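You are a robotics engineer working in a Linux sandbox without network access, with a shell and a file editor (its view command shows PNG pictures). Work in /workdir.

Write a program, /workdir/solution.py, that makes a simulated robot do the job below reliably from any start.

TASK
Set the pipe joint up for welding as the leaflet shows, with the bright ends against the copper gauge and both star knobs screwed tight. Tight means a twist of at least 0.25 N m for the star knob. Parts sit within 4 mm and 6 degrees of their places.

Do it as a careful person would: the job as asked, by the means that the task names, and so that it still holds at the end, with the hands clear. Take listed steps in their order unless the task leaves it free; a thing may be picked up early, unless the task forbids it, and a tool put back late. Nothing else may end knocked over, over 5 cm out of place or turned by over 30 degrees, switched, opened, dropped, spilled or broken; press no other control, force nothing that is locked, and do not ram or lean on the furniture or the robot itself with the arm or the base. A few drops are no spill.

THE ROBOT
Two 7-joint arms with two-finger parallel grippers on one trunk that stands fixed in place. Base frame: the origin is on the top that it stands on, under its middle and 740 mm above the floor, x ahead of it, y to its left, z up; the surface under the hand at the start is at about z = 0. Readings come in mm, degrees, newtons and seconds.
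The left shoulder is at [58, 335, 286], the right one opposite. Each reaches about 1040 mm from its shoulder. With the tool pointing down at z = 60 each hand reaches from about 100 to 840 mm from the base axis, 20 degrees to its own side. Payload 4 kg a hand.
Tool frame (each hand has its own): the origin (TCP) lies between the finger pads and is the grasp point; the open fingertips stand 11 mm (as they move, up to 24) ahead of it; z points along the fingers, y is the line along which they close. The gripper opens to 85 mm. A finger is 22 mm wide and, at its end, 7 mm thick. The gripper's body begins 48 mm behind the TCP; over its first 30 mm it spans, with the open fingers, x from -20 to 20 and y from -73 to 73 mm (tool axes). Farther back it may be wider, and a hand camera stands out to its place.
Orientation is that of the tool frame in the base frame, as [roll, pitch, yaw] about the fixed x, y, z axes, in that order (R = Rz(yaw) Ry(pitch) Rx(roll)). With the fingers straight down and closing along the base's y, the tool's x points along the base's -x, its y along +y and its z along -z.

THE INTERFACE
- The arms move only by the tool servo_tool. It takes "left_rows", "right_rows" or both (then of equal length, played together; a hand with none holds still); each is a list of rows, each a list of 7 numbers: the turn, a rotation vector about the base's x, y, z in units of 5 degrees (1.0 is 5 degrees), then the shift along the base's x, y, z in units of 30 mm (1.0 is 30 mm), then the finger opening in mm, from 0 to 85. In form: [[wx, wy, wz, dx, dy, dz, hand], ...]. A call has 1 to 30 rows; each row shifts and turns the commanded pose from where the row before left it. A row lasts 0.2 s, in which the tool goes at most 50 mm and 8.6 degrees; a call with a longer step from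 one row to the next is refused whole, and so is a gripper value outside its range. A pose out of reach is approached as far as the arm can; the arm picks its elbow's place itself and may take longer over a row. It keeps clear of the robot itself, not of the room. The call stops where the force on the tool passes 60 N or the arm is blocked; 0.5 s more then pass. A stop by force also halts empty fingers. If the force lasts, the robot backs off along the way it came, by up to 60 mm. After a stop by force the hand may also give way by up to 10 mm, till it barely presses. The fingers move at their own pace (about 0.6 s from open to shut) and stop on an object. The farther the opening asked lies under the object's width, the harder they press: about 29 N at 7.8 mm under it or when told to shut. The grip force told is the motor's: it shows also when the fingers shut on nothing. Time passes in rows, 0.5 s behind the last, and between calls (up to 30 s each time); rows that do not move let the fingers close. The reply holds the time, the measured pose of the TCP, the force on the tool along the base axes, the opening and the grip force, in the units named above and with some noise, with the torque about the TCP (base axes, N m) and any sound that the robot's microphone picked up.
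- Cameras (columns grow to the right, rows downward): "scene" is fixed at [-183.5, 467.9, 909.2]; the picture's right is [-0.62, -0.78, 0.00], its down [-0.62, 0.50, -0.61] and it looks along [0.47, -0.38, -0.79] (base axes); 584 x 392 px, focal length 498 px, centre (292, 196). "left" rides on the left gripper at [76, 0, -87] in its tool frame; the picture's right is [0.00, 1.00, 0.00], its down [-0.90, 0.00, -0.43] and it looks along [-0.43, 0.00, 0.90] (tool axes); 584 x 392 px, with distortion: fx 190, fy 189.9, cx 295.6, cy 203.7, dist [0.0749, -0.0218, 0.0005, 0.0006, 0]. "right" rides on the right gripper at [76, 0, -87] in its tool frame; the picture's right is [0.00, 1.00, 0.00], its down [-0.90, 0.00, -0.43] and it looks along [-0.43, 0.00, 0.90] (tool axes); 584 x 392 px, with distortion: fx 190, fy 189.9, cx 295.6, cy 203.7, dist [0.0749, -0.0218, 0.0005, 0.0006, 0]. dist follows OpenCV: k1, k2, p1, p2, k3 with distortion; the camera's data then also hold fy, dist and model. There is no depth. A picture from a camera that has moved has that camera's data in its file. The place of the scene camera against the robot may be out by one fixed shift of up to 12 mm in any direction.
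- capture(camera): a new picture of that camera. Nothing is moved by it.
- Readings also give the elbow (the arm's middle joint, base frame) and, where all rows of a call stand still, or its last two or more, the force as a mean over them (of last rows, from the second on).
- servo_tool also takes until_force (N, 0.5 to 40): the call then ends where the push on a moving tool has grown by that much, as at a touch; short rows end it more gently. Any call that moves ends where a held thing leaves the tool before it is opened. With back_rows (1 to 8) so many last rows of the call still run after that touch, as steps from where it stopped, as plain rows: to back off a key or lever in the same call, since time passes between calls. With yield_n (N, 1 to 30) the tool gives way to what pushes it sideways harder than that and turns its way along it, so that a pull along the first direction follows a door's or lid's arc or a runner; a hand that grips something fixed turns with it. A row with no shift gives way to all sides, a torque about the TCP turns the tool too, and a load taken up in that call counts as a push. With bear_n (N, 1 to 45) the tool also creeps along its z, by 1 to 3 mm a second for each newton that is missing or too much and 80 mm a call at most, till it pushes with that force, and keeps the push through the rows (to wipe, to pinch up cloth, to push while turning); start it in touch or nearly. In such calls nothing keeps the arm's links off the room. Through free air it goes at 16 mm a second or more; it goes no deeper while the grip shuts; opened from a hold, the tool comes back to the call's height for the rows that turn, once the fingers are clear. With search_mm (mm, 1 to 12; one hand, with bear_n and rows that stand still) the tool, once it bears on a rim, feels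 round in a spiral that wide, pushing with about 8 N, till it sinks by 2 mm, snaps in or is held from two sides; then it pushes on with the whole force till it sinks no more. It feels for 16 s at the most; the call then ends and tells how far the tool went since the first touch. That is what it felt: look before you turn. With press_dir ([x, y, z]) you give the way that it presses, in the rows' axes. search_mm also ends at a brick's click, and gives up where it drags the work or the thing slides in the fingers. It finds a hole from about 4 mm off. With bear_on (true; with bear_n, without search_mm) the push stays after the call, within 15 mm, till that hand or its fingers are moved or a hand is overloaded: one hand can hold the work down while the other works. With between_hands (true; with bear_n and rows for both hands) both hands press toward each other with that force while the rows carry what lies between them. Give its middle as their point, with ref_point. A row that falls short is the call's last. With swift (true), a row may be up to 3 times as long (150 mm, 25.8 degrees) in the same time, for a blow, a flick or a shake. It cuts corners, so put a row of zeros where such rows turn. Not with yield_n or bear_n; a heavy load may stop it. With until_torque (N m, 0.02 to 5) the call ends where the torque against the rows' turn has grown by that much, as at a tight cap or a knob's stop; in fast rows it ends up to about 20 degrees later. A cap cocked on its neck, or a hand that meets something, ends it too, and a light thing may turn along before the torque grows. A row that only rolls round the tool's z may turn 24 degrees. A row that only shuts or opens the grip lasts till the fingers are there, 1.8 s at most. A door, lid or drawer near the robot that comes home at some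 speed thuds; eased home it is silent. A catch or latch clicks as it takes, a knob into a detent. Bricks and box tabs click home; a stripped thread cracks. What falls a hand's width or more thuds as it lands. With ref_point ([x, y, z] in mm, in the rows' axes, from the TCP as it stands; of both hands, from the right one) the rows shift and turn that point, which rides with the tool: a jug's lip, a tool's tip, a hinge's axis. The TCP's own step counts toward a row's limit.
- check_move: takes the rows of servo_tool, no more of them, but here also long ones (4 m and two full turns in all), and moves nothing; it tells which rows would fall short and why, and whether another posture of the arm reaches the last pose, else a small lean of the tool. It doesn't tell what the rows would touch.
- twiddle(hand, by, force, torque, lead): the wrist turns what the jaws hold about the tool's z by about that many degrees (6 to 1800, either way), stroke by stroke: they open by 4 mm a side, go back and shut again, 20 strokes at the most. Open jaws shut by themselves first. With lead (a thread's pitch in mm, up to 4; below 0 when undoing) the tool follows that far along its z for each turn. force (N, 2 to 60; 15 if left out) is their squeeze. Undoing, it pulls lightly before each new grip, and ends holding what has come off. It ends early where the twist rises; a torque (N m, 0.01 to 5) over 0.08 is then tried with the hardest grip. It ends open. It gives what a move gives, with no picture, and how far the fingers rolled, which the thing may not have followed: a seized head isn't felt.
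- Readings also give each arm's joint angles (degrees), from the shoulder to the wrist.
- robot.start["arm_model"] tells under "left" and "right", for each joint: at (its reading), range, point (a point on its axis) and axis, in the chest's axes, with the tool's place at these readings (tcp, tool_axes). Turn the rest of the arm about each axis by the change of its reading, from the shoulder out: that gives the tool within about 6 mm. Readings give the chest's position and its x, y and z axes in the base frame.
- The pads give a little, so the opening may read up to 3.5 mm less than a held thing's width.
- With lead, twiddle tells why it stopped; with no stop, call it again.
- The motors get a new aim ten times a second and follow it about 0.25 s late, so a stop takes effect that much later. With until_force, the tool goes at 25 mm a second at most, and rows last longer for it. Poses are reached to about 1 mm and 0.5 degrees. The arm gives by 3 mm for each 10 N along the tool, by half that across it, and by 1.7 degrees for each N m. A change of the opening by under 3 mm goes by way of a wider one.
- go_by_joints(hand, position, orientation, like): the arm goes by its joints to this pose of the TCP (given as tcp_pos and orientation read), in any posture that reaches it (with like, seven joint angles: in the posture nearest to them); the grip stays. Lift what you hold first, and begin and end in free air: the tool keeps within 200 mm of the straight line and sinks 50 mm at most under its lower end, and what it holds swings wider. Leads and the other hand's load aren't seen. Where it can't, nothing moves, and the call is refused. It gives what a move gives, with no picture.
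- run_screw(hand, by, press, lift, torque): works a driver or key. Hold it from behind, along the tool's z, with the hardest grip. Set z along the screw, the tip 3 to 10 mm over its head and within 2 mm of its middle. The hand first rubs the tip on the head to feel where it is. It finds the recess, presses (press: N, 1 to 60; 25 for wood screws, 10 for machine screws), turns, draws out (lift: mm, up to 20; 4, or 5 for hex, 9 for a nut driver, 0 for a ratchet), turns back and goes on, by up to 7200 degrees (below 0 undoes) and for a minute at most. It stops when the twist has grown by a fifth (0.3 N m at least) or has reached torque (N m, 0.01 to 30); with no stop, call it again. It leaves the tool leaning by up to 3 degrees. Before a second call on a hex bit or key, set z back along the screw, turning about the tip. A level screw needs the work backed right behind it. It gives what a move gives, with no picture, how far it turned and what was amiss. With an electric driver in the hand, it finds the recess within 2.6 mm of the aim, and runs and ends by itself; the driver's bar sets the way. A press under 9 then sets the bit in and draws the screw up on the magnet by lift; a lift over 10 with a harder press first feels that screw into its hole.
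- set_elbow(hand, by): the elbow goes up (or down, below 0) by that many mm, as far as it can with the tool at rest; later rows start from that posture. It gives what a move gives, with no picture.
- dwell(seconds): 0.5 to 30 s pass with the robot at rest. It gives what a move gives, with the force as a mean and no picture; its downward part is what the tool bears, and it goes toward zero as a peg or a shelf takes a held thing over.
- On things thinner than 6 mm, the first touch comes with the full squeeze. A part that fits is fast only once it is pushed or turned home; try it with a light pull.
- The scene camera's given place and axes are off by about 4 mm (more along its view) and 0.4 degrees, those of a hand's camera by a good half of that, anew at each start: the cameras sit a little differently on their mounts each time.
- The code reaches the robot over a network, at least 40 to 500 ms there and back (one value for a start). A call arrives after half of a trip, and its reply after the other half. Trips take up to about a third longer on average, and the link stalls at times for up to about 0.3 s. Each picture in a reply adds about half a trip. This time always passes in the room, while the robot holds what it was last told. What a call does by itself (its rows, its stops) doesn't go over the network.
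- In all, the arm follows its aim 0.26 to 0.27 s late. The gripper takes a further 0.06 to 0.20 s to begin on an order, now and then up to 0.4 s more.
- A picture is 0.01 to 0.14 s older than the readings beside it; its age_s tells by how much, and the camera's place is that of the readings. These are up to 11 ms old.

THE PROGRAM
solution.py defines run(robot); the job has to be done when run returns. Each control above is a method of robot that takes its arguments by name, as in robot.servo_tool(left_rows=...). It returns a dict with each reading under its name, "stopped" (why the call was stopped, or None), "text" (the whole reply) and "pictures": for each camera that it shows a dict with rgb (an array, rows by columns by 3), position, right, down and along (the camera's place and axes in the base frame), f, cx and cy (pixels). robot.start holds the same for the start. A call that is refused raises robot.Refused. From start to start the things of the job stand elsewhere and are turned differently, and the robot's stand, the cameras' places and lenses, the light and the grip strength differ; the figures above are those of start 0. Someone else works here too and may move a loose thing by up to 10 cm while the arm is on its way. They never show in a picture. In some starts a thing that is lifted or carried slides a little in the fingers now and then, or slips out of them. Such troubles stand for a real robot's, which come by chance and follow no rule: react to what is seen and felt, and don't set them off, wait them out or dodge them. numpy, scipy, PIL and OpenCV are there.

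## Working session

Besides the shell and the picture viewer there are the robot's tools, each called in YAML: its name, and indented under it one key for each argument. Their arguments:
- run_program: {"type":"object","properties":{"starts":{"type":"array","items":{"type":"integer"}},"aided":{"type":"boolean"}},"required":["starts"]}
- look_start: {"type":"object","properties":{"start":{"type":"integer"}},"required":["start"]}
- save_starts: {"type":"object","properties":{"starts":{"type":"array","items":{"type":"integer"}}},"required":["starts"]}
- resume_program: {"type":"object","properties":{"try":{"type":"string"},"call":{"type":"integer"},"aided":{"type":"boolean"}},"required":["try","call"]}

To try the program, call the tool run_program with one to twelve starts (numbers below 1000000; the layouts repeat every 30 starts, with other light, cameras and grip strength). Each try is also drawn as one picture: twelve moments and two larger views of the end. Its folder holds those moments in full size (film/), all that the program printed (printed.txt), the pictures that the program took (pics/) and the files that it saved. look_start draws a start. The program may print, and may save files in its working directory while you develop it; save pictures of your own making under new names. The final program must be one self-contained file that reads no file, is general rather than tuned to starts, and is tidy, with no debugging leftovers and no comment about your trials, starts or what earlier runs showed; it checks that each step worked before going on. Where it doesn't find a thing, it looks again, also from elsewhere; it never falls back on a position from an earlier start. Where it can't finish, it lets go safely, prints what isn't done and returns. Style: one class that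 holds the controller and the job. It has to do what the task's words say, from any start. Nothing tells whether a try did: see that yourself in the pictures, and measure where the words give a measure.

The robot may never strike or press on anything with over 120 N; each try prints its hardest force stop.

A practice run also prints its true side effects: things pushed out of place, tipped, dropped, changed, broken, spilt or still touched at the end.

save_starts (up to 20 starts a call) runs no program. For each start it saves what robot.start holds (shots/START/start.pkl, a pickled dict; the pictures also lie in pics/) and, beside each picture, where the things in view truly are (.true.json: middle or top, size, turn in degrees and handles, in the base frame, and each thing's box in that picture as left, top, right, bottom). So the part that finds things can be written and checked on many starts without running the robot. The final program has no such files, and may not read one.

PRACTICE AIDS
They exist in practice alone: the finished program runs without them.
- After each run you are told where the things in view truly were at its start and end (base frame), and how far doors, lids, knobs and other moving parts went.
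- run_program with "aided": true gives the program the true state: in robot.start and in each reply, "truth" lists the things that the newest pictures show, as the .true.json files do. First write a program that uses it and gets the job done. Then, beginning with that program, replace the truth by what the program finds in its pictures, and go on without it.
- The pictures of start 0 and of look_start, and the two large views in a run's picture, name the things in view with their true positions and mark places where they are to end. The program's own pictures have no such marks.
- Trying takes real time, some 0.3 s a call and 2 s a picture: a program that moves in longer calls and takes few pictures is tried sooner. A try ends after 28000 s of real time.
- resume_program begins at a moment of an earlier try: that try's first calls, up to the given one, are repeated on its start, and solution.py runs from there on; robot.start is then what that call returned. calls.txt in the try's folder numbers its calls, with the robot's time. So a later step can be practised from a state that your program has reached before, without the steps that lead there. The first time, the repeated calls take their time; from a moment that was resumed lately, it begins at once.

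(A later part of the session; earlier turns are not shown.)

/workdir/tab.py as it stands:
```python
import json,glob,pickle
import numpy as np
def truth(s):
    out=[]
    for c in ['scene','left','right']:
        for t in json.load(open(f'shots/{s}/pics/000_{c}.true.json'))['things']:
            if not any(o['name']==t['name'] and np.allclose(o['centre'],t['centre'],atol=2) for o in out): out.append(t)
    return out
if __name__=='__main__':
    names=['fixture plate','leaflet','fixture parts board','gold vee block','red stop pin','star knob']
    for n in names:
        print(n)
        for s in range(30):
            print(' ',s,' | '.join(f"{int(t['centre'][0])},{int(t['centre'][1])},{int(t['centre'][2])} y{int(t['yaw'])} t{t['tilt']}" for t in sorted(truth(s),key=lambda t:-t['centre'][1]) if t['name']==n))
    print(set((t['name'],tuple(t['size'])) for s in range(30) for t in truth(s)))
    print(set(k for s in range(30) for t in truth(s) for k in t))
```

run_program:
  starts: [30,31,32,33,34,35,36,37,38,42,44,45]

```text
start 30: the program ran to its end; ended at 1308 s after 511 calls; force stops 0; side effects: none; picture: runs/014_start30/film.png
truly, at the start (base frame, mm): gold vee block middle [191.0, 185.0, 23.0], turned 65.0 degrees; red stop pin middle [290.0, 481.0, 12.0], turned 156.0 degrees; steel pipe end middle [356.0, 302.0, 30.0], turned 1.0 degrees; blue clamp strap middle [436.0, 304.0, 25.0], turned 1.0 degrees; gold vee block middle [272.0, -200.0, 34.0], turned -89.0 degrees; red stop pin middle [416.0, -332.0, 40.0], turned -95.0 degrees; steel pipe end middle [356.0, -204.0, 30.0], turned -179.0 degrees; blue clamp strap middle [437.0, -203.0, 25.0], turned 1.0 degrees; copper gap gauge middle [434.0, 414.0, 57.0], turned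 -89.0 degrees; star knob middle [378.0, 463.0, 15.0], turned 154.0 degrees; star knob middle [226.0, -365.0, 12.0], turned -98.0 degrees; leaflet middle [622.0, 18.0, 133.0], turned -90.0 degrees; fixture parts board middle [368.0, -244.0, 14.0], turned -89.0 degrees; fixture plate middle [365.0, 50.0, 60.0], turned -90.0 degrees; fixture parts board middle [366.0, 342.0, 14.0], turned -89.0 degrees; red tape gun middle [509.0, -450.0, 29.0], turned 0.0 degrees
truly, at the end (base frame, mm): gold vee block middle [350.0, 1.0, 37.0], turned 90.0 degrees; red stop pin middle [349.0, -76.0, 45.0], turned 180.0 degrees; steel pipe end middle [350.0, 106.0, 69.0], turned 0.0 degrees; blue clamp strap middle [391.0, 1.0, 97.0], turned -90.0 degrees; gold vee block middle [350.0, 100.0, 37.0], turned -90.0 degrees; red stop pin middle [351.0, 176.0, 45.0], turned -32.0 degrees; steel pipe end middle [350.0, -8.0, 69.0], turned 180.0 degrees; blue clamp strap middle [391.0, 101.0, 97.0], turned -90.0 degrees; copper gap gauge middle [350.0, 49.0, 78.0], turned -90.0 degrees; star knob middle [395.0, 100.0, 114.0], turned 48.0 degrees; star knob middle [395.0, 0.0, 114.0], turned 22.0 degrees
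setback: it found no way there; nothing moved
setback: it found no way there; nothing moved
setback: it found no way there; nothing moved
setback: it found no way there; nothing moved
setback: it found no way there; nothing moved

start 31: the program ran to its end; ended at 1323 s after 477 calls; force stops 0; side effects: none; picture: runs/014_start31/film.png
truly, at the start (base frame, mm): gold vee block middle [407.0, 416.0, 23.0], turned -83.0 degrees; red stop pin middle [128.0, 169.0, 31.0], turned 171.0 degrees; steel pipe end middle [309.0, 210.0, 30.0], turned 0.0 degrees; blue clamp strap middle [390.0, 210.0, 25.0], turned 0.0 degrees; gold vee block middle [136.0, -248.0, 23.0], turned 162.0 degrees; red stop pin middle [396.0, -426.0, 40.0], turned -55.0 degrees; steel pipe end middle [304.0, -296.0, 30.0], turned 177.0 degrees; blue clamp strap middle [385.0, -300.0, 25.0], turned -3.0 degrees; copper gap gauge middle [390.0, 320.0, 57.0], turned -90.0 degrees; star knob middle [290.0, 386.0, 11.0], turned -128.0 degrees; star knob middle [451.0, -357.0, 20.0], turned 111.0 degrees; leaflet middle [575.0, -50.0, 133.0], turned -90.0 degrees; fixture parts board middle [320.0, 250.0, 14.0], turned -90.0 degrees; fixture parts board middle [313.0, -336.0, 14.0], turned -93.0 degrees; fixture plate middle [315.0, -50.0, 60.0], turned -90.0 degrees; red tape gun middle [459.0, -549.0, 29.0], turned 0.0 degrees
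truly, at the end (base frame, mm): gold vee block middle [301.0, 0.0, 37.0], turned -90.0 degrees; red stop pin middle [300.0, -175.0, 45.0], turned 146.0 degrees; steel pipe end middle [301.0, 6.0, 69.0], turned 0.0 degrees; blue clamp strap middle [342.0, 0.0, 97.0], turned -90.0 degrees; gold vee block middle [300.0, -100.0, 37.0], turned 90.0 degrees; red stop pin middle [299.0, 75.0, 45.0], turned -31.0 degrees; steel pipe end middle [300.0, -108.0, 69.0], turned -180.0 degrees; blue clamp strap middle [342.0, -99.0, 97.0], turned -90.0 degrees; copper gap gauge middle [300.0, -50.0, 78.0], turned -90.0 degrees; star knob middle [345.0, 0.0, 114.0], turned -38.0 degrees; star knob middle [345.0, -100.0, 114.0], turned 56.0 degrees

start 32: the program ran to its end; ended at 1205 s after 482 calls; force stops 0; side effects: none; picture: runs/014_start32/film.png
truly, at the start (base frame, mm): gold vee block middle [183.0, 399.0, 23.0], turned -161.0 degrees; red stop pin middle [371.0, 515.0, 31.0], turned -67.0 degrees; steel pipe end middle [359.0, 310.0, 30.0], turned 0.0 degrees; blue clamp strap middle [440.0, 310.0, 25.0], turned 0.0 degrees; gold vee block middle [275.0, -205.0, 34.0], turned -90.0 degrees; red stop pin middle [192.0, -231.0, 31.0], turned -154.0 degrees; steel pipe end middle [359.0, -210.0, 30.0], turned 180.0 degrees; blue clamp strap middle [440.0, -210.0, 25.0], turned 0.0 degrees; copper gap gauge middle [440.0, 420.0, 57.0], turned -90.0 degrees; star knob middle [302.0, 477.0, 12.0], turned 63.0 degrees; star knob middle [273.0, -390.0, 11.0], turned 175.0 degrees; leaflet middle [624.0, 91.0, 133.0], turned -90.0 degrees; fixture parts board middle [370.0, 350.0, 14.0], turned -90.0 degrees; fixture parts board middle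 [370.0, -250.0, 14.0], turned -90.0 degrees; fixture plate middle [365.0, 50.0, 60.0], turned -90.0 degrees; red tape gun middle [509.0, -449.0, 29.0], turned 0.0 degrees
truly, at the end (base frame, mm): gold vee block middle [351.0, 100.0, 37.0], turned -90.0 degrees; red stop pin middle [351.0, 176.0, 45.0], turned -165.0 degrees; steel pipe end middle [351.0, 109.0, 69.0], turned 0.0 degrees; blue clamp strap middle [392.0, 99.0, 97.0], turned -90.0 degrees; gold vee block middle [349.0, 0.0, 37.0], turned -90.0 degrees; red stop pin middle [349.0, -75.0, 45.0], turned -47.0 degrees; steel pipe end middle [349.0, -6.0, 69.0], turned -180.0 degrees; blue clamp strap middle [391.0, 0.0, 97.0], turned -90.0 degrees; copper gap gauge middle [350.0, 52.0, 78.0], turned -90.0 degrees; star knob middle [395.0, 100.0, 114.0], turned -39.0 degrees; star knob middle [395.0, 0.0, 114.0], turned -104.0 degrees

start 33: the program ran to its end; ended at 1542 s after 577 calls; force stops 0; side effects: none; picture: runs/014_start33/film.png
truly, at the start (base frame, mm): gold vee block middle [199.0, 7.0, 23.0], turned 47.0 degrees; red stop pin middle [195.0, 175.0, 12.0], turned 92.0 degrees; steel pipe end middle [359.0, 210.0, 30.0], turned 0.0 degrees; blue clamp strap middle [440.0, 210.0, 25.0], turned 0.0 degrees; gold vee block middle [184.0, -312.0, 23.0], turned -57.0 degrees; red stop pin middle [530.0, -322.0, 31.0], turned -4.0 degrees; steel pipe end middle [359.0, -310.0, 30.0], turned -180.0 degrees; blue clamp strap middle [440.0, -310.0, 25.0], turned 0.0 degrees; copper gap gauge middle [440.0, 320.0, 57.0], turned -90.0 degrees; star knob middle [331.0, 322.0, 20.0], turned 63.0 degrees; star knob middle [505.0, -386.0, 20.0], turned 50.0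 degrees; fixture parts board middle [370.0, -350.0, 14.0], turned -90.0 degrees; leaflet middle [625.0, -50.0, 133.0], turned -90.0 degrees; fixture plate middle [365.0, -50.0, 60.0], turned -90.0 degrees; red tape gun middle [509.0, -549.0, 29.0], turned 0.0 degrees; fixture parts board middle [370.0, 250.0, 14.0], turned -90.0 degrees
truly, at the end (base frame, mm): gold vee block middle [351.0, -100.0, 37.0], turned 90.0 degrees; red stop pin middle [351.0, -175.0, 45.0], turned 75.0 degrees; steel pipe end middle [351.0, -106.0, 69.0], turned 180.0 degrees; blue clamp strap middle [391.0, 1.0, 97.0], turned -90.0 degrees; gold vee block middle [350.0, 1.0, 37.0], turned 90.0 degrees; red stop pin middle [351.0, 76.0, 45.0], turned 121.0 degrees; steel pipe end middle [350.0, 8.0, 69.0], turned 0.0 degrees; blue clamp strap middle [392.0, -100.0, 97.0], turned -90.0 degrees; copper gap gauge middle [350.0, -49.0, 78.0], turned -90.0 degrees; star knob middle [395.0, 0.0, 114.0], turned -113.0 degrees; star knob middle [395.0, -100.0, 114.0], turned -2.0 degrees
setback: the left arm was stopped on its way: stopped (left hand): the held thing left the tool; the commanded pose is now the measured one
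setback: the right arm was stopped on its way: stopped (right hand): the held thing left the tool; the commanded pose is now the measured one
setback: the star knob is no longer where it was

start 34: the program ran to its end; ended at 1372 s after 502 calls; force stops 0; side effects: none; picture: runs/014_start34/film.png
truly, at the start (base frame, mm): gold vee block middle [396.0, 412.0, 23.0], turned -134.0 degrees; red stop pin middle [196.0, 293.0, 31.0], turned 36.0 degrees; steel pipe end middle [359.0, 210.0, 30.0], turned 0.0 degrees; blue clamp strap middle [440.0, 210.0, 25.0], turned 0.0 degrees; gold vee block middle [535.0, -338.0, 23.0], turned 88.0 degrees; red stop pin middle [317.0, -481.0, 31.0], turned 14.0 degrees; steel pipe end middle [359.0, -310.0, 30.0], turned 180.0 degrees; blue clamp strap middle [440.0, -310.0, 25.0], turned 0.0 degrees; copper gap gauge middle [440.0, 320.0, 57.0], turned -90.0 degrees; star knob middle [208.0, 406.0, 11.0], turned -179.0 degrees; star knob middle [202.0, -374.0, 11.0], turned -61.0 degrees; leaflet middle [626.0, -24.0, 133.0], turned -89.0 degrees; fixture plate middle [365.0, -50.0, 60.0], turned -90.0 degrees; fixture parts board middle [370.0, 250.0, 14.0], turned -90.0 degrees; fixture parts board middle [370.0, -350.0, 14.0], turned -90.0 degrees
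truly, at the end (base frame, mm): gold vee block middle [351.0, 0.0, 37.0], turned 90.0 degrees; red stop pin middle [350.0, -175.0, 45.0], turned 56.0 degrees; steel pipe end middle [350.0, -106.0, 70.0], turned 180.0 degrees; blue clamp strap middle [392.0, -101.0, 97.0], turned -90.0 degrees; gold vee block middle [350.0, -100.0, 37.0], turned 90.0 degrees; red stop pin middle [350.0, 76.0, 45.0], turned 161.0 degrees; steel pipe end middle [351.0, 9.0, 69.0], turned 0.0 degrees; blue clamp strap middle [392.0, 1.0, 97.0], turned -90.0 degrees; copper gap gauge middle [349.0, -50.0, 78.0], turned -90.0 degrees; star knob middle [395.0, 0.0, 114.0], turned 124.0 degrees; star knob middle [395.0, -100.0, 114.0], turned -7.0 degrees

start 35: the program ran to its end; ended at 1426 s after 498 calls; force stops 0; side effects: none; picture: runs/014_start35/film.png
truly, at the start (base frame, mm): gold vee block middle [538.0, 229.0, 23.0], turned -124.0 degrees; red stop pin middle [261.0, 354.0, 31.0], turned -100.0 degrees; steel pipe end middle [359.0, 160.0, 30.0], turned 0.0 degrees; blue clamp strap middle [440.0, 160.0, 25.0], turned 0.0 degrees; gold vee block middle [180.0, -316.0, 23.0], turned 66.0 degrees; red stop pin middle [194.0, -451.0, 31.0], turned -151.0 degrees; steel pipe end middle [359.0, -360.0, 30.0], turned 180.0 degrees; blue clamp strap middle [440.0, -360.0, 25.0], turned 0.0 degrees; copper gap gauge middle [440.0, 270.0, 57.0], turned -90.0 degrees; star knob middle [485.0, 352.0, 11.0], turned 82.0 degrees; star knob middle [208.0, -582.0, 11.0], turned -56.0 degrees; red tape gun middle [509.0, -600.0, 29.0], turned 0.0 degrees; fixture parts board middle [370.0, -400.0, 14.0], turned -90.0 degrees; leaflet middle [629.0,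 -113.0, 133.0], turned -90.0 degrees; fixture plate middle [365.0, -100.0, 60.0], turned -90.0 degrees; fixture parts board middle [370.0, 200.0, 14.0], turned -90.0 degrees
truly, at the end (base frame, mm): gold vee block middle [350.0, -151.0, 37.0], turned -90.0 degrees; red stop pin middle [351.0, -226.0, 45.0], turned 128.0 degrees; steel pipe end middle [350.0, -156.0, 69.0], turned 180.0 degrees; blue clamp strap middle [392.0, -151.0, 97.0], turned -90.0 degrees; gold vee block middle [350.0, -50.0, 37.0], turned 90.0 degrees; red stop pin middle [350.0, 26.0, 45.0], turned -178.0 degrees; steel pipe end middle [350.0, -43.0, 69.0], turned 0.0 degrees; blue clamp strap middle [392.0, -49.0, 97.0], turned -90.0 degrees; copper gap gauge middle [350.0, -100.0, 78.0], turned -90.0 degrees; star knob middle [395.0, -50.0, 114.0], turned -72.0 degrees; star knob middle [395.0, -150.0, 114.0], turned 135.0 degrees

start 36: the program ran to its end; ended at 1341 s after 485 calls; force stops 0; side effects: none; picture: runs/014_start36/film.png
truly, at the start (base frame, mm): gold vee block middle [415.0, 502.0, 23.0], turned 54.0 degrees; red stop pin middle [278.0, 443.0, 41.0], turned -149.0 degrees; steel pipe end middle [356.0, 305.0, 30.0], turned 5.0 degrees; blue clamp strap middle [437.0, 311.0, 25.0], turned 5.0 degrees; gold vee block middle [167.0, -234.0, 23.0], turned 154.0 degrees; red stop pin middle [362.0, -306.0, 40.0], turned 2.0 degrees; steel pipe end middle [342.0, -211.0, 30.0], turned 177.0 degrees; blue clamp strap middle [423.0, -214.0, 25.0], turned -2.0 degrees; copper gap gauge middle [427.0, 421.0, 57.0], turned -85.0 degrees; star knob middle [348.0, 414.0, 20.0], turned -85.0 degrees; star knob middle [471.0, -301.0, 20.0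], turned -57.0 degrees; fixture plate middle [365.0, 50.0, 60.0], turned -90.0 degrees; fixture parts board middle [364.0, 345.0, 14.0], turned -85.0 degrees; fixture parts board middle [351.0, -251.0, 14.0], turned -92.0 degrees; leaflet middle [632.0, 45.0, 133.0], turned -90.0 degrees
truly, at the end (base frame, mm): gold vee block middle [350.0, 100.0, 37.0], turned -90.0 degrees; red stop pin middle [350.0, -76.0, 45.0], turned 135.0 degrees; steel pipe end middle [351.0, 106.0, 69.0], turned 0.0 degrees; blue clamp strap middle [390.0, 99.0, 97.0], turned -90.0 degrees; gold vee block middle [350.0, 0.0, 37.0], turned -90.0 degrees; red stop pin middle [349.0, 175.0, 45.0], turned 37.0 degrees; steel pipe end middle [350.0, -9.0, 69.0], turned -180.0 degrees; blue clamp strap middle [392.0, 1.0, 97.0], turned -91.0 degrees; copper gap gauge middle [350.0, 48.0, 78.0], turned -90.0 degrees; star knob middle [395.0, 100.0, 114.0], turned 30.0 degrees; star knob middle [395.0, 0.0, 114.0], turned -29.0 degrees
setback: the star knob is no longer where it was

start 37: the program ran to its end; ended at 1319 s after 504 calls; force stops 0; side effects: none; picture: runs/014_start37/film.png
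truly, at the start (base frame, mm): gold vee block middle [179.0, 292.0, 23.0], turned -98.0 degrees; red stop pin middle [423.0, 414.0, 31.0], turned -162.0 degrees; steel pipe end middle [359.0, 210.0, 30.0], turned 0.0 degrees; blue clamp strap middle [440.0, 210.0, 25.0], turned 0.0 degrees; gold vee block middle [178.0, -349.0, 23.0], turned -51.0 degrees; red stop pin middle [202.0, -459.0, 31.0], turned -26.0 degrees; steel pipe end middle [359.0, -310.0, 30.0], turned -180.0 degrees; blue clamp strap middle [440.0, -310.0, 25.0], turned 0.0 degrees; copper gap gauge middle [440.0, 320.0, 57.0], turned -90.0 degrees; star knob middle [332.0, 375.0, 12.0], turned 67.0 degrees; star knob middle [444.0, -431.0, 20.0], turned 83.0 degrees; fixture plate middle [365.0, -50.0, 60.0], turned -90.0 degrees; leaflet middle [632.0, 4.0, 133.0], turned -90.0 degrees; fixture parts board middle [370.0, 250.0, 14.0], turned -90.0 degrees; fixture parts board middle [370.0, -350.0, 14.0], turned -90.0 degrees
truly, at the end (base frame, mm): gold vee block middle [350.0, 1.0, 37.0], turned -90.0 degrees; red stop pin middle [350.0, -175.0, 45.0], turned 89.0 degrees; steel pipe end middle [350.0, -106.0, 70.0], turned 180.0 degrees; blue clamp strap middle [392.0, 0.0, 97.0], turned -90.0 degrees; gold vee block middle [350.0, -99.0, 37.0], turned 90.0 degrees; steel pipe end middle [350.0, 7.0, 69.0], turned 0.0 degrees; blue clamp strap middle [391.0, -100.0, 97.0], turned -90.0 degrees; copper gap gauge middle [350.0, -49.0, 78.0], turned -90.0 degrees; star knob middle [395.0, 0.0, 114.0], turned -23.0 degrees; star knob middle [395.0, -100.0, 114.0], turned 92.0 degrees
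setback: the star knob does not go into its place

start 38: the program ran to its end; ended at 1443 s after 513 calls; force stops 0; side effects: none; picture: runs/014_start38/film.png
truly, at the start (base frame, mm): gold vee block middle [394.0, 402.0, 23.0], turned 165.0 degrees; red stop pin middle [515.0, 276.0, 31.0], turned -28.0 degrees; steel pipe end middle [350.0, 195.0, 30.0], turned -4.0 degrees; blue clamp strap middle [431.0, 190.0, 25.0], turned -4.0 degrees; gold vee block middle [192.0, -154.0, 23.0], turned -47.0 degrees; red stop pin middle [227.0, -363.0, 40.0], turned 144.0 degrees; steel pipe end middle [351.0, -310.0, 30.0], turned -180.0 degrees; blue clamp strap middle [432.0, -309.0, 25.0], turned 0.0 degrees; copper gap gauge middle [438.0, 300.0, 57.0], turned -94.0 degrees; star knob middle [250.0, 367.0, 12.0], turned 29.0 degrees; star knob middle [467.0, -426.0, 20.0], turned -62.0 degrees; fixture parts board middle [364.0, 235.0, 14.0], turned -94.0 degrees; fixture parts board middle [362.0, -350.0, 14.0], turned -90.0 degrees; leaflet middle [625.0, -50.0, 133.0], turned -90.0 degrees; fixture plate middle [365.0, -50.0, 60.0], turned -90.0 degrees; contact tip box middle [535.0, 500.0, 14.0], turned -90.0 degrees
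truly, at the end (base frame, mm): gold vee block middle [350.0, 0.0, 37.0], turned 91.0 degrees; red stop pin middle [350.0, 76.0, 45.0], turned -118.0 degrees; steel pipe end middle [350.0, -106.0, 70.0], turned -180.0 degrees; blue clamp strap middle [391.0, -99.0, 97.0], turned -90.0 degrees; gold vee block middle [350.0, -100.0, 37.0], turned -90.0 degrees; red stop pin middle [350.0, -175.0, 45.0], turned -66.0 degrees; steel pipe end middle [350.0, 8.0, 69.0], turned 1.0 degrees; blue clamp strap middle [391.0, 1.0, 97.0], turned -90.0 degrees; copper gap gauge middle [350.0, -49.0, 78.0], turned -90.0 degrees; star knob middle [395.0, 0.0, 114.0], turned 169.0 degrees; star knob middle [395.0, -100.0, 114.0], turned -169.0 degrees
setback: the fingers did not get round the star knob: stopped in row 9 (left hand): the force on the tool changed by as much as was asked; the commanded pose now lies on the row's line, as far along as the tool got

start 42: the program ran to its end; ended at 1282 s after 501 calls; force stops 0; side effects: none; picture: runs/014_start42/film.png
truly, at the start (base frame, mm): gold vee block middle [178.0, 6.0, 23.0], turned 180.0 degrees; red stop pin middle [214.0, 125.0, 31.0], turned 84.0 degrees; steel pipe end middle [355.0, 208.0, 30.0], turned 0.0 degrees; blue clamp strap middle [436.0, 208.0, 25.0], turned 0.0 degrees; gold vee block middle [529.0, -359.0, 28.0], turned 27.0 degrees; red stop pin middle [242.0, -492.0, 31.0], turned -54.0 degrees; steel pipe end middle [359.0, -310.0, 30.0], turned -180.0 degrees; blue clamp strap middle [440.0, -310.0, 25.0], turned 0.0 degrees; copper gap gauge middle [437.0, 318.0, 57.0], turned -90.0 degrees; star knob middle [333.0, 348.0, 20.0], turned -141.0 degrees; star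 knob middle [200.0, -369.0, 11.0], turned -4.0 degrees; fixture parts board middle [370.0, -350.0, 14.0], turned -90.0 degrees; leaflet middle [625.0, -50.0, 133.0], turned -90.0 degrees; fixture plate middle [365.0, -50.0, 60.0], turned -90.0 degrees; red tape gun middle [509.0, -549.0, 29.0], turned 0.0 degrees; fixture parts board middle [366.0, 248.0, 14.0], turned -90.0 degrees
truly, at the end (base frame, mm): gold vee block middle [350.0, 0.0, 37.0], turned 90.0 degrees; red stop pin middle [349.0, 76.0, 45.0], turned -5.0 degrees; steel pipe end middle [350.0, -106.0, 70.0], turned 180.0 degrees; blue clamp strap middle [392.0, 1.0, 97.0], turned -91.0 degrees; gold vee block middle [350.0, -99.0, 37.0], turned 90.0 degrees; red stop pin middle [351.0, -175.0, 45.0], turned -91.0 degrees; steel pipe end middle [350.0, 9.0, 69.0], turned 0.0 degrees; blue clamp strap middle [391.0, -100.0, 97.0], turned -90.0 degrees; copper gap gauge middle [350.0, -49.0, 78.0], turned -90.0 degrees; star knob middle [395.0, 0.0, 114.0], turned -24.0 degrees; star knob middle [395.0, -100.0, 114.0], turned -130.0 degrees

start 44: the program ran to its end; ended at 1438 s after 558 calls; force stops 0; side effects: none; picture: runs/014_start44/film.png
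truly, at the start (base frame, mm): gold vee block middle [362.0, 343.0, 23.0], turned -81.0 degrees; red stop pin middle [210.0, 94.0, 41.0], turned -165.0 degrees; steel pipe end middle [310.0, 158.0, 30.0], turned 0.0 degrees; blue clamp strap middle [391.0, 158.0, 25.0], turned 0.0 degrees; gold vee block middle [153.0, -178.0, 23.0], turned 91.0 degrees; red stop pin middle [194.0, -281.0, 31.0], turned 106.0 degrees; steel pipe end middle [309.0, -360.0, 30.0], turned -180.0 degrees; blue clamp strap middle [390.0, -360.0, 25.0], turned 0.0 degrees; copper gap gauge middle [391.0, 268.0, 57.0], turned -90.0 degrees; star knob middle [218.0, 335.0, 11.0], turned 139.0 degrees; star knob middle [409.0, -495.0, 20.0], turned -16.0 degrees; leaflet middle [575.0, -100.0, 133.0], turned -90.0 degrees; red tape gun middle [459.0, -599.0, 29.0], turned 0.0 degrees; fixture parts board middle [320.0, -400.0, 14.0], turned -90.0 degrees; fixture parts board middle [321.0, 198.0, 14.0], turned -90.0 degrees; fixture plate middle [315.0, -100.0, 60.0], turned -90.0 degrees
truly, at the end (base frame, mm): gold vee block middle [300.0, -50.0, 37.0], turned -90.0 degrees; red stop pin middle [301.0, 26.0, 45.0], turned -110.0 degrees; steel pipe end middle [300.0, -41.0, 69.0], turned 0.0 degrees; blue clamp strap middle [341.0, -51.0, 97.0], turned -89.0 degrees; gold vee block middle [300.0, -150.0, 37.0], turned 90.0 degrees; red stop pin middle [301.0, -224.0, 45.0], turned 40.0 degrees; steel pipe end middle [300.0, -156.0, 69.0], turned -180.0 degrees; blue clamp strap middle [341.0, -149.0, 97.0], turned -90.0 degrees; copper gap gauge middle [300.0, -99.0, 78.0], turned -90.0 degrees; star knob middle [345.0, -50.0, 114.0], turned -86.0 degrees; star knob middle [345.0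, -150.0, 114.0], turned -155.0 degrees
setback: the vee block is no longer where it was
setback: the pipe is not where it was expected

start 45: the program ran to its end; ended at 1367 s after 545 calls; force stops 0; side effects: none; picture: runs/014_start45/film.png
truly, at the start (base frame, mm): gold vee block middle [197.0, 247.0, 23.0], turned -173.0 degrees; red stop pin middle [339.0, 398.0, 40.0], turned 12.0 degrees; steel pipe end middle [359.0, 310.0, 30.0], turned 0.0 degrees; blue clamp strap middle [440.0, 310.0, 25.0], turned 0.0 degrees; gold vee block middle [175.0, -286.0, 23.0], turned -25.0 degrees; red stop pin middle [312.0, -303.0, 21.0], turned -122.0 degrees; steel pipe end middle [351.0, -202.0, 30.0], turned 178.0 degrees; blue clamp strap middle [431.0, -205.0, 25.0], turned -2.0 degrees; copper gap gauge middle [440.0, 420.0, 57.0], turned -90.0 degrees; star knob middle [333.0, 525.0, 11.0], turned 153.0 degrees; star knob middle [244.0, -405.0, 11.0], turned -17.0 degrees; fixture parts board middle [370.0, 350.0, 14.0], turned -90.0 degrees; leaflet middle [626.0, 59.0, 133.0], turned -89.0 degrees; fixture plate middle [365.0, 50.0, 60.0], turned -90.0 degrees; fixture parts board middle [360.0, -242.0, 14.0], turned -92.0 degrees; contact tip box middle [535.0, 600.0, 14.0], turned -90.0 degrees
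truly, at the end (base frame, mm): gold vee block middle [350.0, 101.0, 37.0], turned 90.0 degrees; red stop pin middle [351.0, -76.0, 45.0], turned 136.0 degrees; steel pipe end middle [350.0, 108.0, 69.0], turned 0.0 degrees; blue clamp strap middle [392.0, 99.0, 97.0], turned -90.0 degrees; gold vee block middle [351.0, 1.0, 37.0], turned -90.0 degrees; red stop pin middle [351.0, 176.0, 45.0], turned 125.0 degrees; steel pipe end middle [351.0, -6.0, 69.0], turned 180.0 degrees; blue clamp strap middle [390.0, 1.0, 97.0], turned -90.0 degrees; copper gap gauge middle [350.0, 51.0, 78.0], turned -90.0 degrees; star knob middle [395.0, 100.0, 114.0], turned 114.0 degrees; star knob middle [395.0, 0.0, 114.0], turned 84.0 degrees
setback: the stop pin has slid in the fingers
setback: the stop pin is not where it was expected
```

```bash
cd /workdir && for s in 32 34 35 36 44; do echo "== $s"; grep -v EXTRA runs/014_start$s/log.txt | awk '/plan pipe/{p=1} /plan clamp/{p=0} p' | grep -E "in hand|touch|pressed|verify|closed|TROUBLE" | sed 's/^[^]]*] //; s/  */ /g; s/\[ /[/g' | cut -c1-120; done; python3 -c "
from lib import *
print([t for t in truth(2) if 'pipe' in t['name'] or 'gauge' in t['name']][:3])"
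```

```text
== 32
in hand 2 0.75 [-0.7 -0.6 -0.3] [0. -0.2 0.1]
touch 5.1 [0.3, 0.0, -3.0]
pressed [0.3 -0.1 1. ] 0.098764951394233 [-1.1, -1.3, 1.5]
verify pipe [76. 74. 72. 52.] [0.4 -0.1 -0.4] 0.3
in hand 2 0.64 [-1.4 0.5 0.8] [0. 0.2 0.1]
touch 26.0 [-0.8, -2.8, -3.2]
touch 12.5 [-0.2, -1.0, -3.7]
touch 7.6 [-0.6, -2.5, -4.3]
touch 5.7 [0.4, -0.8, -3.2]
closed True -0.8081713545144676 [0.9, -1.0, -3.6]
pressed [-0.4 -1. 1. ] -1.0058252242535688 [0.4, -2.3, 5.0]
verify pipe [74. 73. 72. 54.] [-0.4 -0.5 0.7] 0.2
== 34
in hand 2 0.7 [-0.8 0.3 1.8] [0. 2.2 -0.2]
touch 5.4 [0.2, 0.7, -2.8]
pressed [0.3 0.7 0.3] -0.7320678852996262 [-2.0, 0.0, 4.4]
verify pipe [75. 52. 26. 47.] [0.4 0.8 -0.4] 0.6
in hand 2 0.55 [-1.7 -0.6 -0.3] [0. -0.6 0. ]
touch 6.5 [0.2, -0.1, -2.8]
closed True 1.9321356689438436 [0.0, -0.4, -2.7]
pressed [0.1 1.4 1.1] 1.4320200906702756 [-0.3, 0.7, 3.7]
verify pipe [72. 66. 25. 40.] [0.5 1.2 0.4] 0.7
== 35
in hand 2 0.67 [1.2 0. -0.3] [0. 0.1 -0.1]
touch 4.8 [1.2, -0.6, -2.9]
pressed [-0.6 0.4 0.5] -0.37487965823564934 [-0.5, -1.6, 4.4]
verify pipe [69. 65. 33. 44.] [-0.6 -0.5 0.5] 0.7
in hand 2 0.44 [-3.1 0.4 1. ] [0. -2.7 -0.3]
in hand 3 0.51 [-2.2 0.6 3.2] [0. -0.6 -0.4]
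touch 1.7 [-0.8, -0.9, -1.6]
closed True 0.694760645058373 [0.8, -0.7, -3.6]
pressed [-0.9 -0.1 -2.6] -0.10471849628884601 [-0.6, 1.3, 4.4]
verify pipe [72. 67. 46. 43.] [0.2 0. 1.3] 1.0
== 36
in hand 2 0.56 [-1.7 0.4 0.2] [0. 0.7 -0.2]
touch 4.8 [-0.4, 0.2, -3.3]
pressed [0. -0.4 0.4] -0.39810785912039653 [-0.8, -5.3, 3.0]
verify pipe [79. 75. 73. 53.] [0.1 -0.9 -1.1] 0.9
in hand 2 0.64 [-2.2 0.5 1.5] [-0. -0.4 0.2]
touch 29.3 [0.1, 2.9, -3.7]
touch 26.0 [0.7, 2.3, -3.4]
touch 4.5 [0.4, -0.2, -3.4]
closed True -1.4867887649798328 [-0.8, 1.0, -3.6]
pressed [0.3 1.7 0.3] -1.6870884888767321 [-2.1, 0.3, 4.7]
verify pipe [73. 70. 66. 50.] [0.6 0.4 -0.7] 0.2
== 44
in hand 2 0.76 [0.1 0. -0.4] [0. -0.7 0. ]
touch 5.3 [0.3, -0.1, -2.6]
pressed [0. 0.3 1.2] -0.3000814639871167 [-0.2, 0.9, 3.4]
verify pipe [74. 58. 60. 40.] [-0.2 0.3 -0.4] 0.3
in hand 2 0.58 [-2.4 0.1 0.6] [0. -0.8 0.2]
touch 28.8 [-0.1, -1.8, -3.2]
touch 27.5 [-0.9, 0.2, -3.5]
touch 26.2 [-0.1, 0.0, -3.1]
touch 20.8 [0.1, -0.1, -3.7]
touch 12.8 [-0.5, -2.1, -4.8]
touch 7.4 [0.1, -3.4, -1.8]
closed True 0.22421534145125538 [0.6, -1.8, -3.3]
pressed [-0.1 -0.2 2.6] -0.1756921024026058 [-0.3, -3.3, 2.8]
verify pipe [76. 75. 60. 53.] [0. -0.9 -1.7] 0.3
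[{'name': 'steel pipe end', 'centre': [359.0, 310.0, 30.0], 'size': [42.0, 42.0, 110.0], 'yaw': 0.0, 'tilt': 90, 'foot_top_z': [8.0, 52.0], 'box': [231, 228, 258, 248]}, {'name': 'steel pipe end', 'centre': [359.0, -210.0, 30.0], 'size': [42.0, 42.0, 110.0], 'yaw': 180.0, 'tilt': 90, 'foot_top_z': [8.0, 52.0], 'box': [316, 184, 338, 201]}, {'name': 'copper gap gauge', 'centre': [440.0, 420.0, 57.0], 'size': [3.0, 30.0, 95.0], 'yaw': -90.0, 'tilt': 0, 'foot_top_z': [9.0, 104.0], 'box': [207, 224, 213, 244]}]
```

```bash
cd /workdir && export W=170; ./lg 014 30 "no way" 2 1 | head -14; echo; ./lg 014 37 "does not go" 7 8; echo; ./lg 014 38 "did not get" 4 4;  echo; ./lg 014 44 "pipe is not" 7 3; echo; ./lg 014 45 "has slid" 5 22
```

```text
[997 v97 c440] last look [0.2 0.1] 0.77
[1001 v97 c442] gripped 37.2 36.5 [-0.1 -0.6 0.7] [0.0, -0.1, -0.6]
[1004 v97 c445] TROUBLE it found no way there; nothing moved
[1004 v97 c446] TROUBLE it found no way there; nothing moved
[1004 v97 c447] TROUBLE it found no way there; nothing moved
[1004 v97 c448] TROUBLE it found no way there; nothing moved
[1004 v97 c449] TROUBLE it found no way there; nothing moved
[1014 v99 c455] in hand 2 0.66 [-3.6 -0.2 2.8] [-0.1 -1.8 0.1]

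[1000 v95 c434] gripped 37.5 27.7 [-0.7 0.7 -0.2] [0.6, 0.8, 0.4]
[1016 v97 c443] in hand 2 0.53 [2.6 -0.2 -3.6] [-0. 2.1 0. ]
[1027 v97 c450] touch 16.4 [0.1, -0.4, 0.6]
[1028 v97 c451] pressed {} [0.6 -0.1 13.4] [-1.0, -1.4, 6.4]
[1030 v97 c452] pressed {} [0.6 -0.1 13.4] [-0.2, 0.8, 5.4]
[1034 v97 c453] pressed {'search_mm': 4} [-0.1 2.7 4.3] [0.0, 0.7, -0.5]
[1034 v97 c453] TROUBLE the star knob does not go into its place
[1051 v99 c463] in hand 2 0.46 [-2.1 -0.5 3.2] [-0.2 -1.8 0. ]
[1070 v101 c469] in hand 3 0.56 [2.3 -0.5 -1.1] [-0.2 3.6 0. ]
[1084 v103 c474] in hand 3 0.73 [-2.3 -0.6 4.4] [-0.3 -0.9 0. ]
[1092 v103 c481] touch 3.8 [0.7, -0.4, 0.1]
[1094 v103 c482] pressed {} [0. -0. 0.8] [-1.4, -1.9, 9.2]
[1098 v105 c487] verify star knob [77. 72. 14.] [0.2 0.1 0.5] 0.5
[1167 v105 c496] twiddle [1. 0.1 -1.8] -156.0 57.2 ; fingers rolled: 720.0; strokes: 5
[1227 v105 c497] twiddle [1.1 0.1 -4.3] -155.9 57.2 ; fingers rolled: 720.0; strokes: 5

[834 v86 c398] verify clamp strap [85. 80. 38.] [-0.2 0.3 0.7] 0.6
[845 v88 c403] locate star knob False [250.2 365.6 12.1] [(([250.5, 365.8, 11.6]), 0.79)]
[845 v88 c403] plan star knob left 1 [10.4 0.5 0.2] 38 56 [-0.3 -0.1 -1. ] [0.2 0.1 -1. ] 4
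[855 v89 c409] last look [0.1 0. ] 0.77
[861 v89 c412] TROUBLE the fingers did not get round the star knob: stopped in row 9 (left hand): the force on the tool changed by as much as was asked
[881 v91 c420] locate star knob False [250.5 365.8 11.6] [(([249.9, 365.6, 11. ]), 0.76)]
[881 v91 c420] plan star knob left 1 [10.9 0.9 0.2] 38 56 [-0.2 0. -1. ] [0.2 0.1 -1. ] 7
[899 v92 c429] last look [0.2 0. ] 0.67
[904 v92 c431] gripped 38.3 24.9 [-1. -0.5 -0.1] [-0.6, 0.3, 0.1]

[526 v62 c268] locate pipe True [-105.3 -479.7 25.8] [(([-108.3, -481.9, 23.5]), 0.15)]
[539 v63 c272] locate pipe False [-105.3 -479.7 25.8] []
[539 v63 c272] locate pipe True [-105.3 -479.7 25.8] []
[548 v64 c274] locate pipe False [-105.3 -479.7 25.8] []
[548 v64 c274] locate pipe True [-105.3 -479.7 25.8] [(([-100.3, -531.5, 48.5]), 0.21), (([-131.9, -406.6, 49.2]), 0.06)]
[550 v65 c276] locate pipe False [-105.3 -479.7 25.8] []
[550 v65 c276] locate pipe True [-105.3 -479.7 25.8] [(([-115.7, -400.7, 43.8]), 0.28), (([-108.1, -516.6, 73.5]), 0.2)]
[550 v65 c276] TROUBLE the pipe is not where it was expected
[569 v67 c283] found pipe [310.4 160.4 31.8] 0.86
[569 v67 c283] hunted True
[574 v69 c287] locate pipe False [310.4 160.4 31.8] [(([309.9, 159.9, 30.2]), 0.93)]

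[334 v43 c163] locate stop pin False [317.6 -305.8 22.1] [(([317.8, -306.4, 21. ]), 0.87), (([415.2, -473.9, 24.8]), 0.2), (([360.8, -462.2, 40.2]), 0.2)]
[334 v43 c163] plan stop pin right 1 [27.9 4.1 9.3] 24 42 [-0.5 0.1 -0.8] [0.6 0.6 -0.5] 114
[360 v44 c173] last look [0.5 0. ] 0.98
[366 v44 c176] gripped 24.8 36.5 [0.2 0.3 -3.2] [1.0, -0.9, -0.2]
[387 v46 c186] in hand 2 0.58 [-0.1 1.3 -1.6] [-0.3 4.4 0.6]
[387 v46 c186] TROUBLE the stop pin has slid in the fingers
[405 v48 c194] in hand 2 0.58 [-2.1 -0.8 3.6] [0. -9. -0.1]
[410 v50 c198] in hand 3 0.83 [-1.4 -1. 2.6] [-0. -9.7 0.1]
[422 v50 c206] it found no way there; nothing moved
[422 v50 c207] it found no way there; nothing moved
[422 v50 c208] it found no way there; nothing moved
[422 v50 c209] it found no way there; nothing moved
[422 v50 c209] TROUBLE the stop pin is not where it was expected
[424 v50 c211] it found no way there; nothing moved
[424 v50 c212] it found no way there; nothing moved
[424 v50 c213] it found no way there; nothing moved
[424 v50 c214] it found no way there; nothing moved
[424 v50 c215] it found no way there; nothing moved
[424 v50 c216] it found no way there; nothing moved
[424 v50 c217] it found no way there; nothing moved
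[424 v50 c218] it found no way there; nothing moved
[434 v52 c222] found stop pin [111.5 68.5 9.6] 0.81
[434 v52 c222] hunted True
[443 v54 c227] locate stop pin False [111.5 68.5 9.6] [(([115.4, 72.8, 12.3]), 0.81)]
[443 v54 c227] plan stop pin right 1 [18.5 5. 2.9] 24 42 [-0.7 -0.1 -0.7] [0.6 0.4 -0.7] 48
[453 v55 c233] last look [0.4 0.6] 0.83
[456 v55 c235] gripped 24.1 36.7 [-0.8 0.2 0.1] [-0.7, 0.8, 0.0]
[471 v57 c243] in hand 2 0.74 [0.1 0.2 0.4] [-0.1 1.1 0.1]
```

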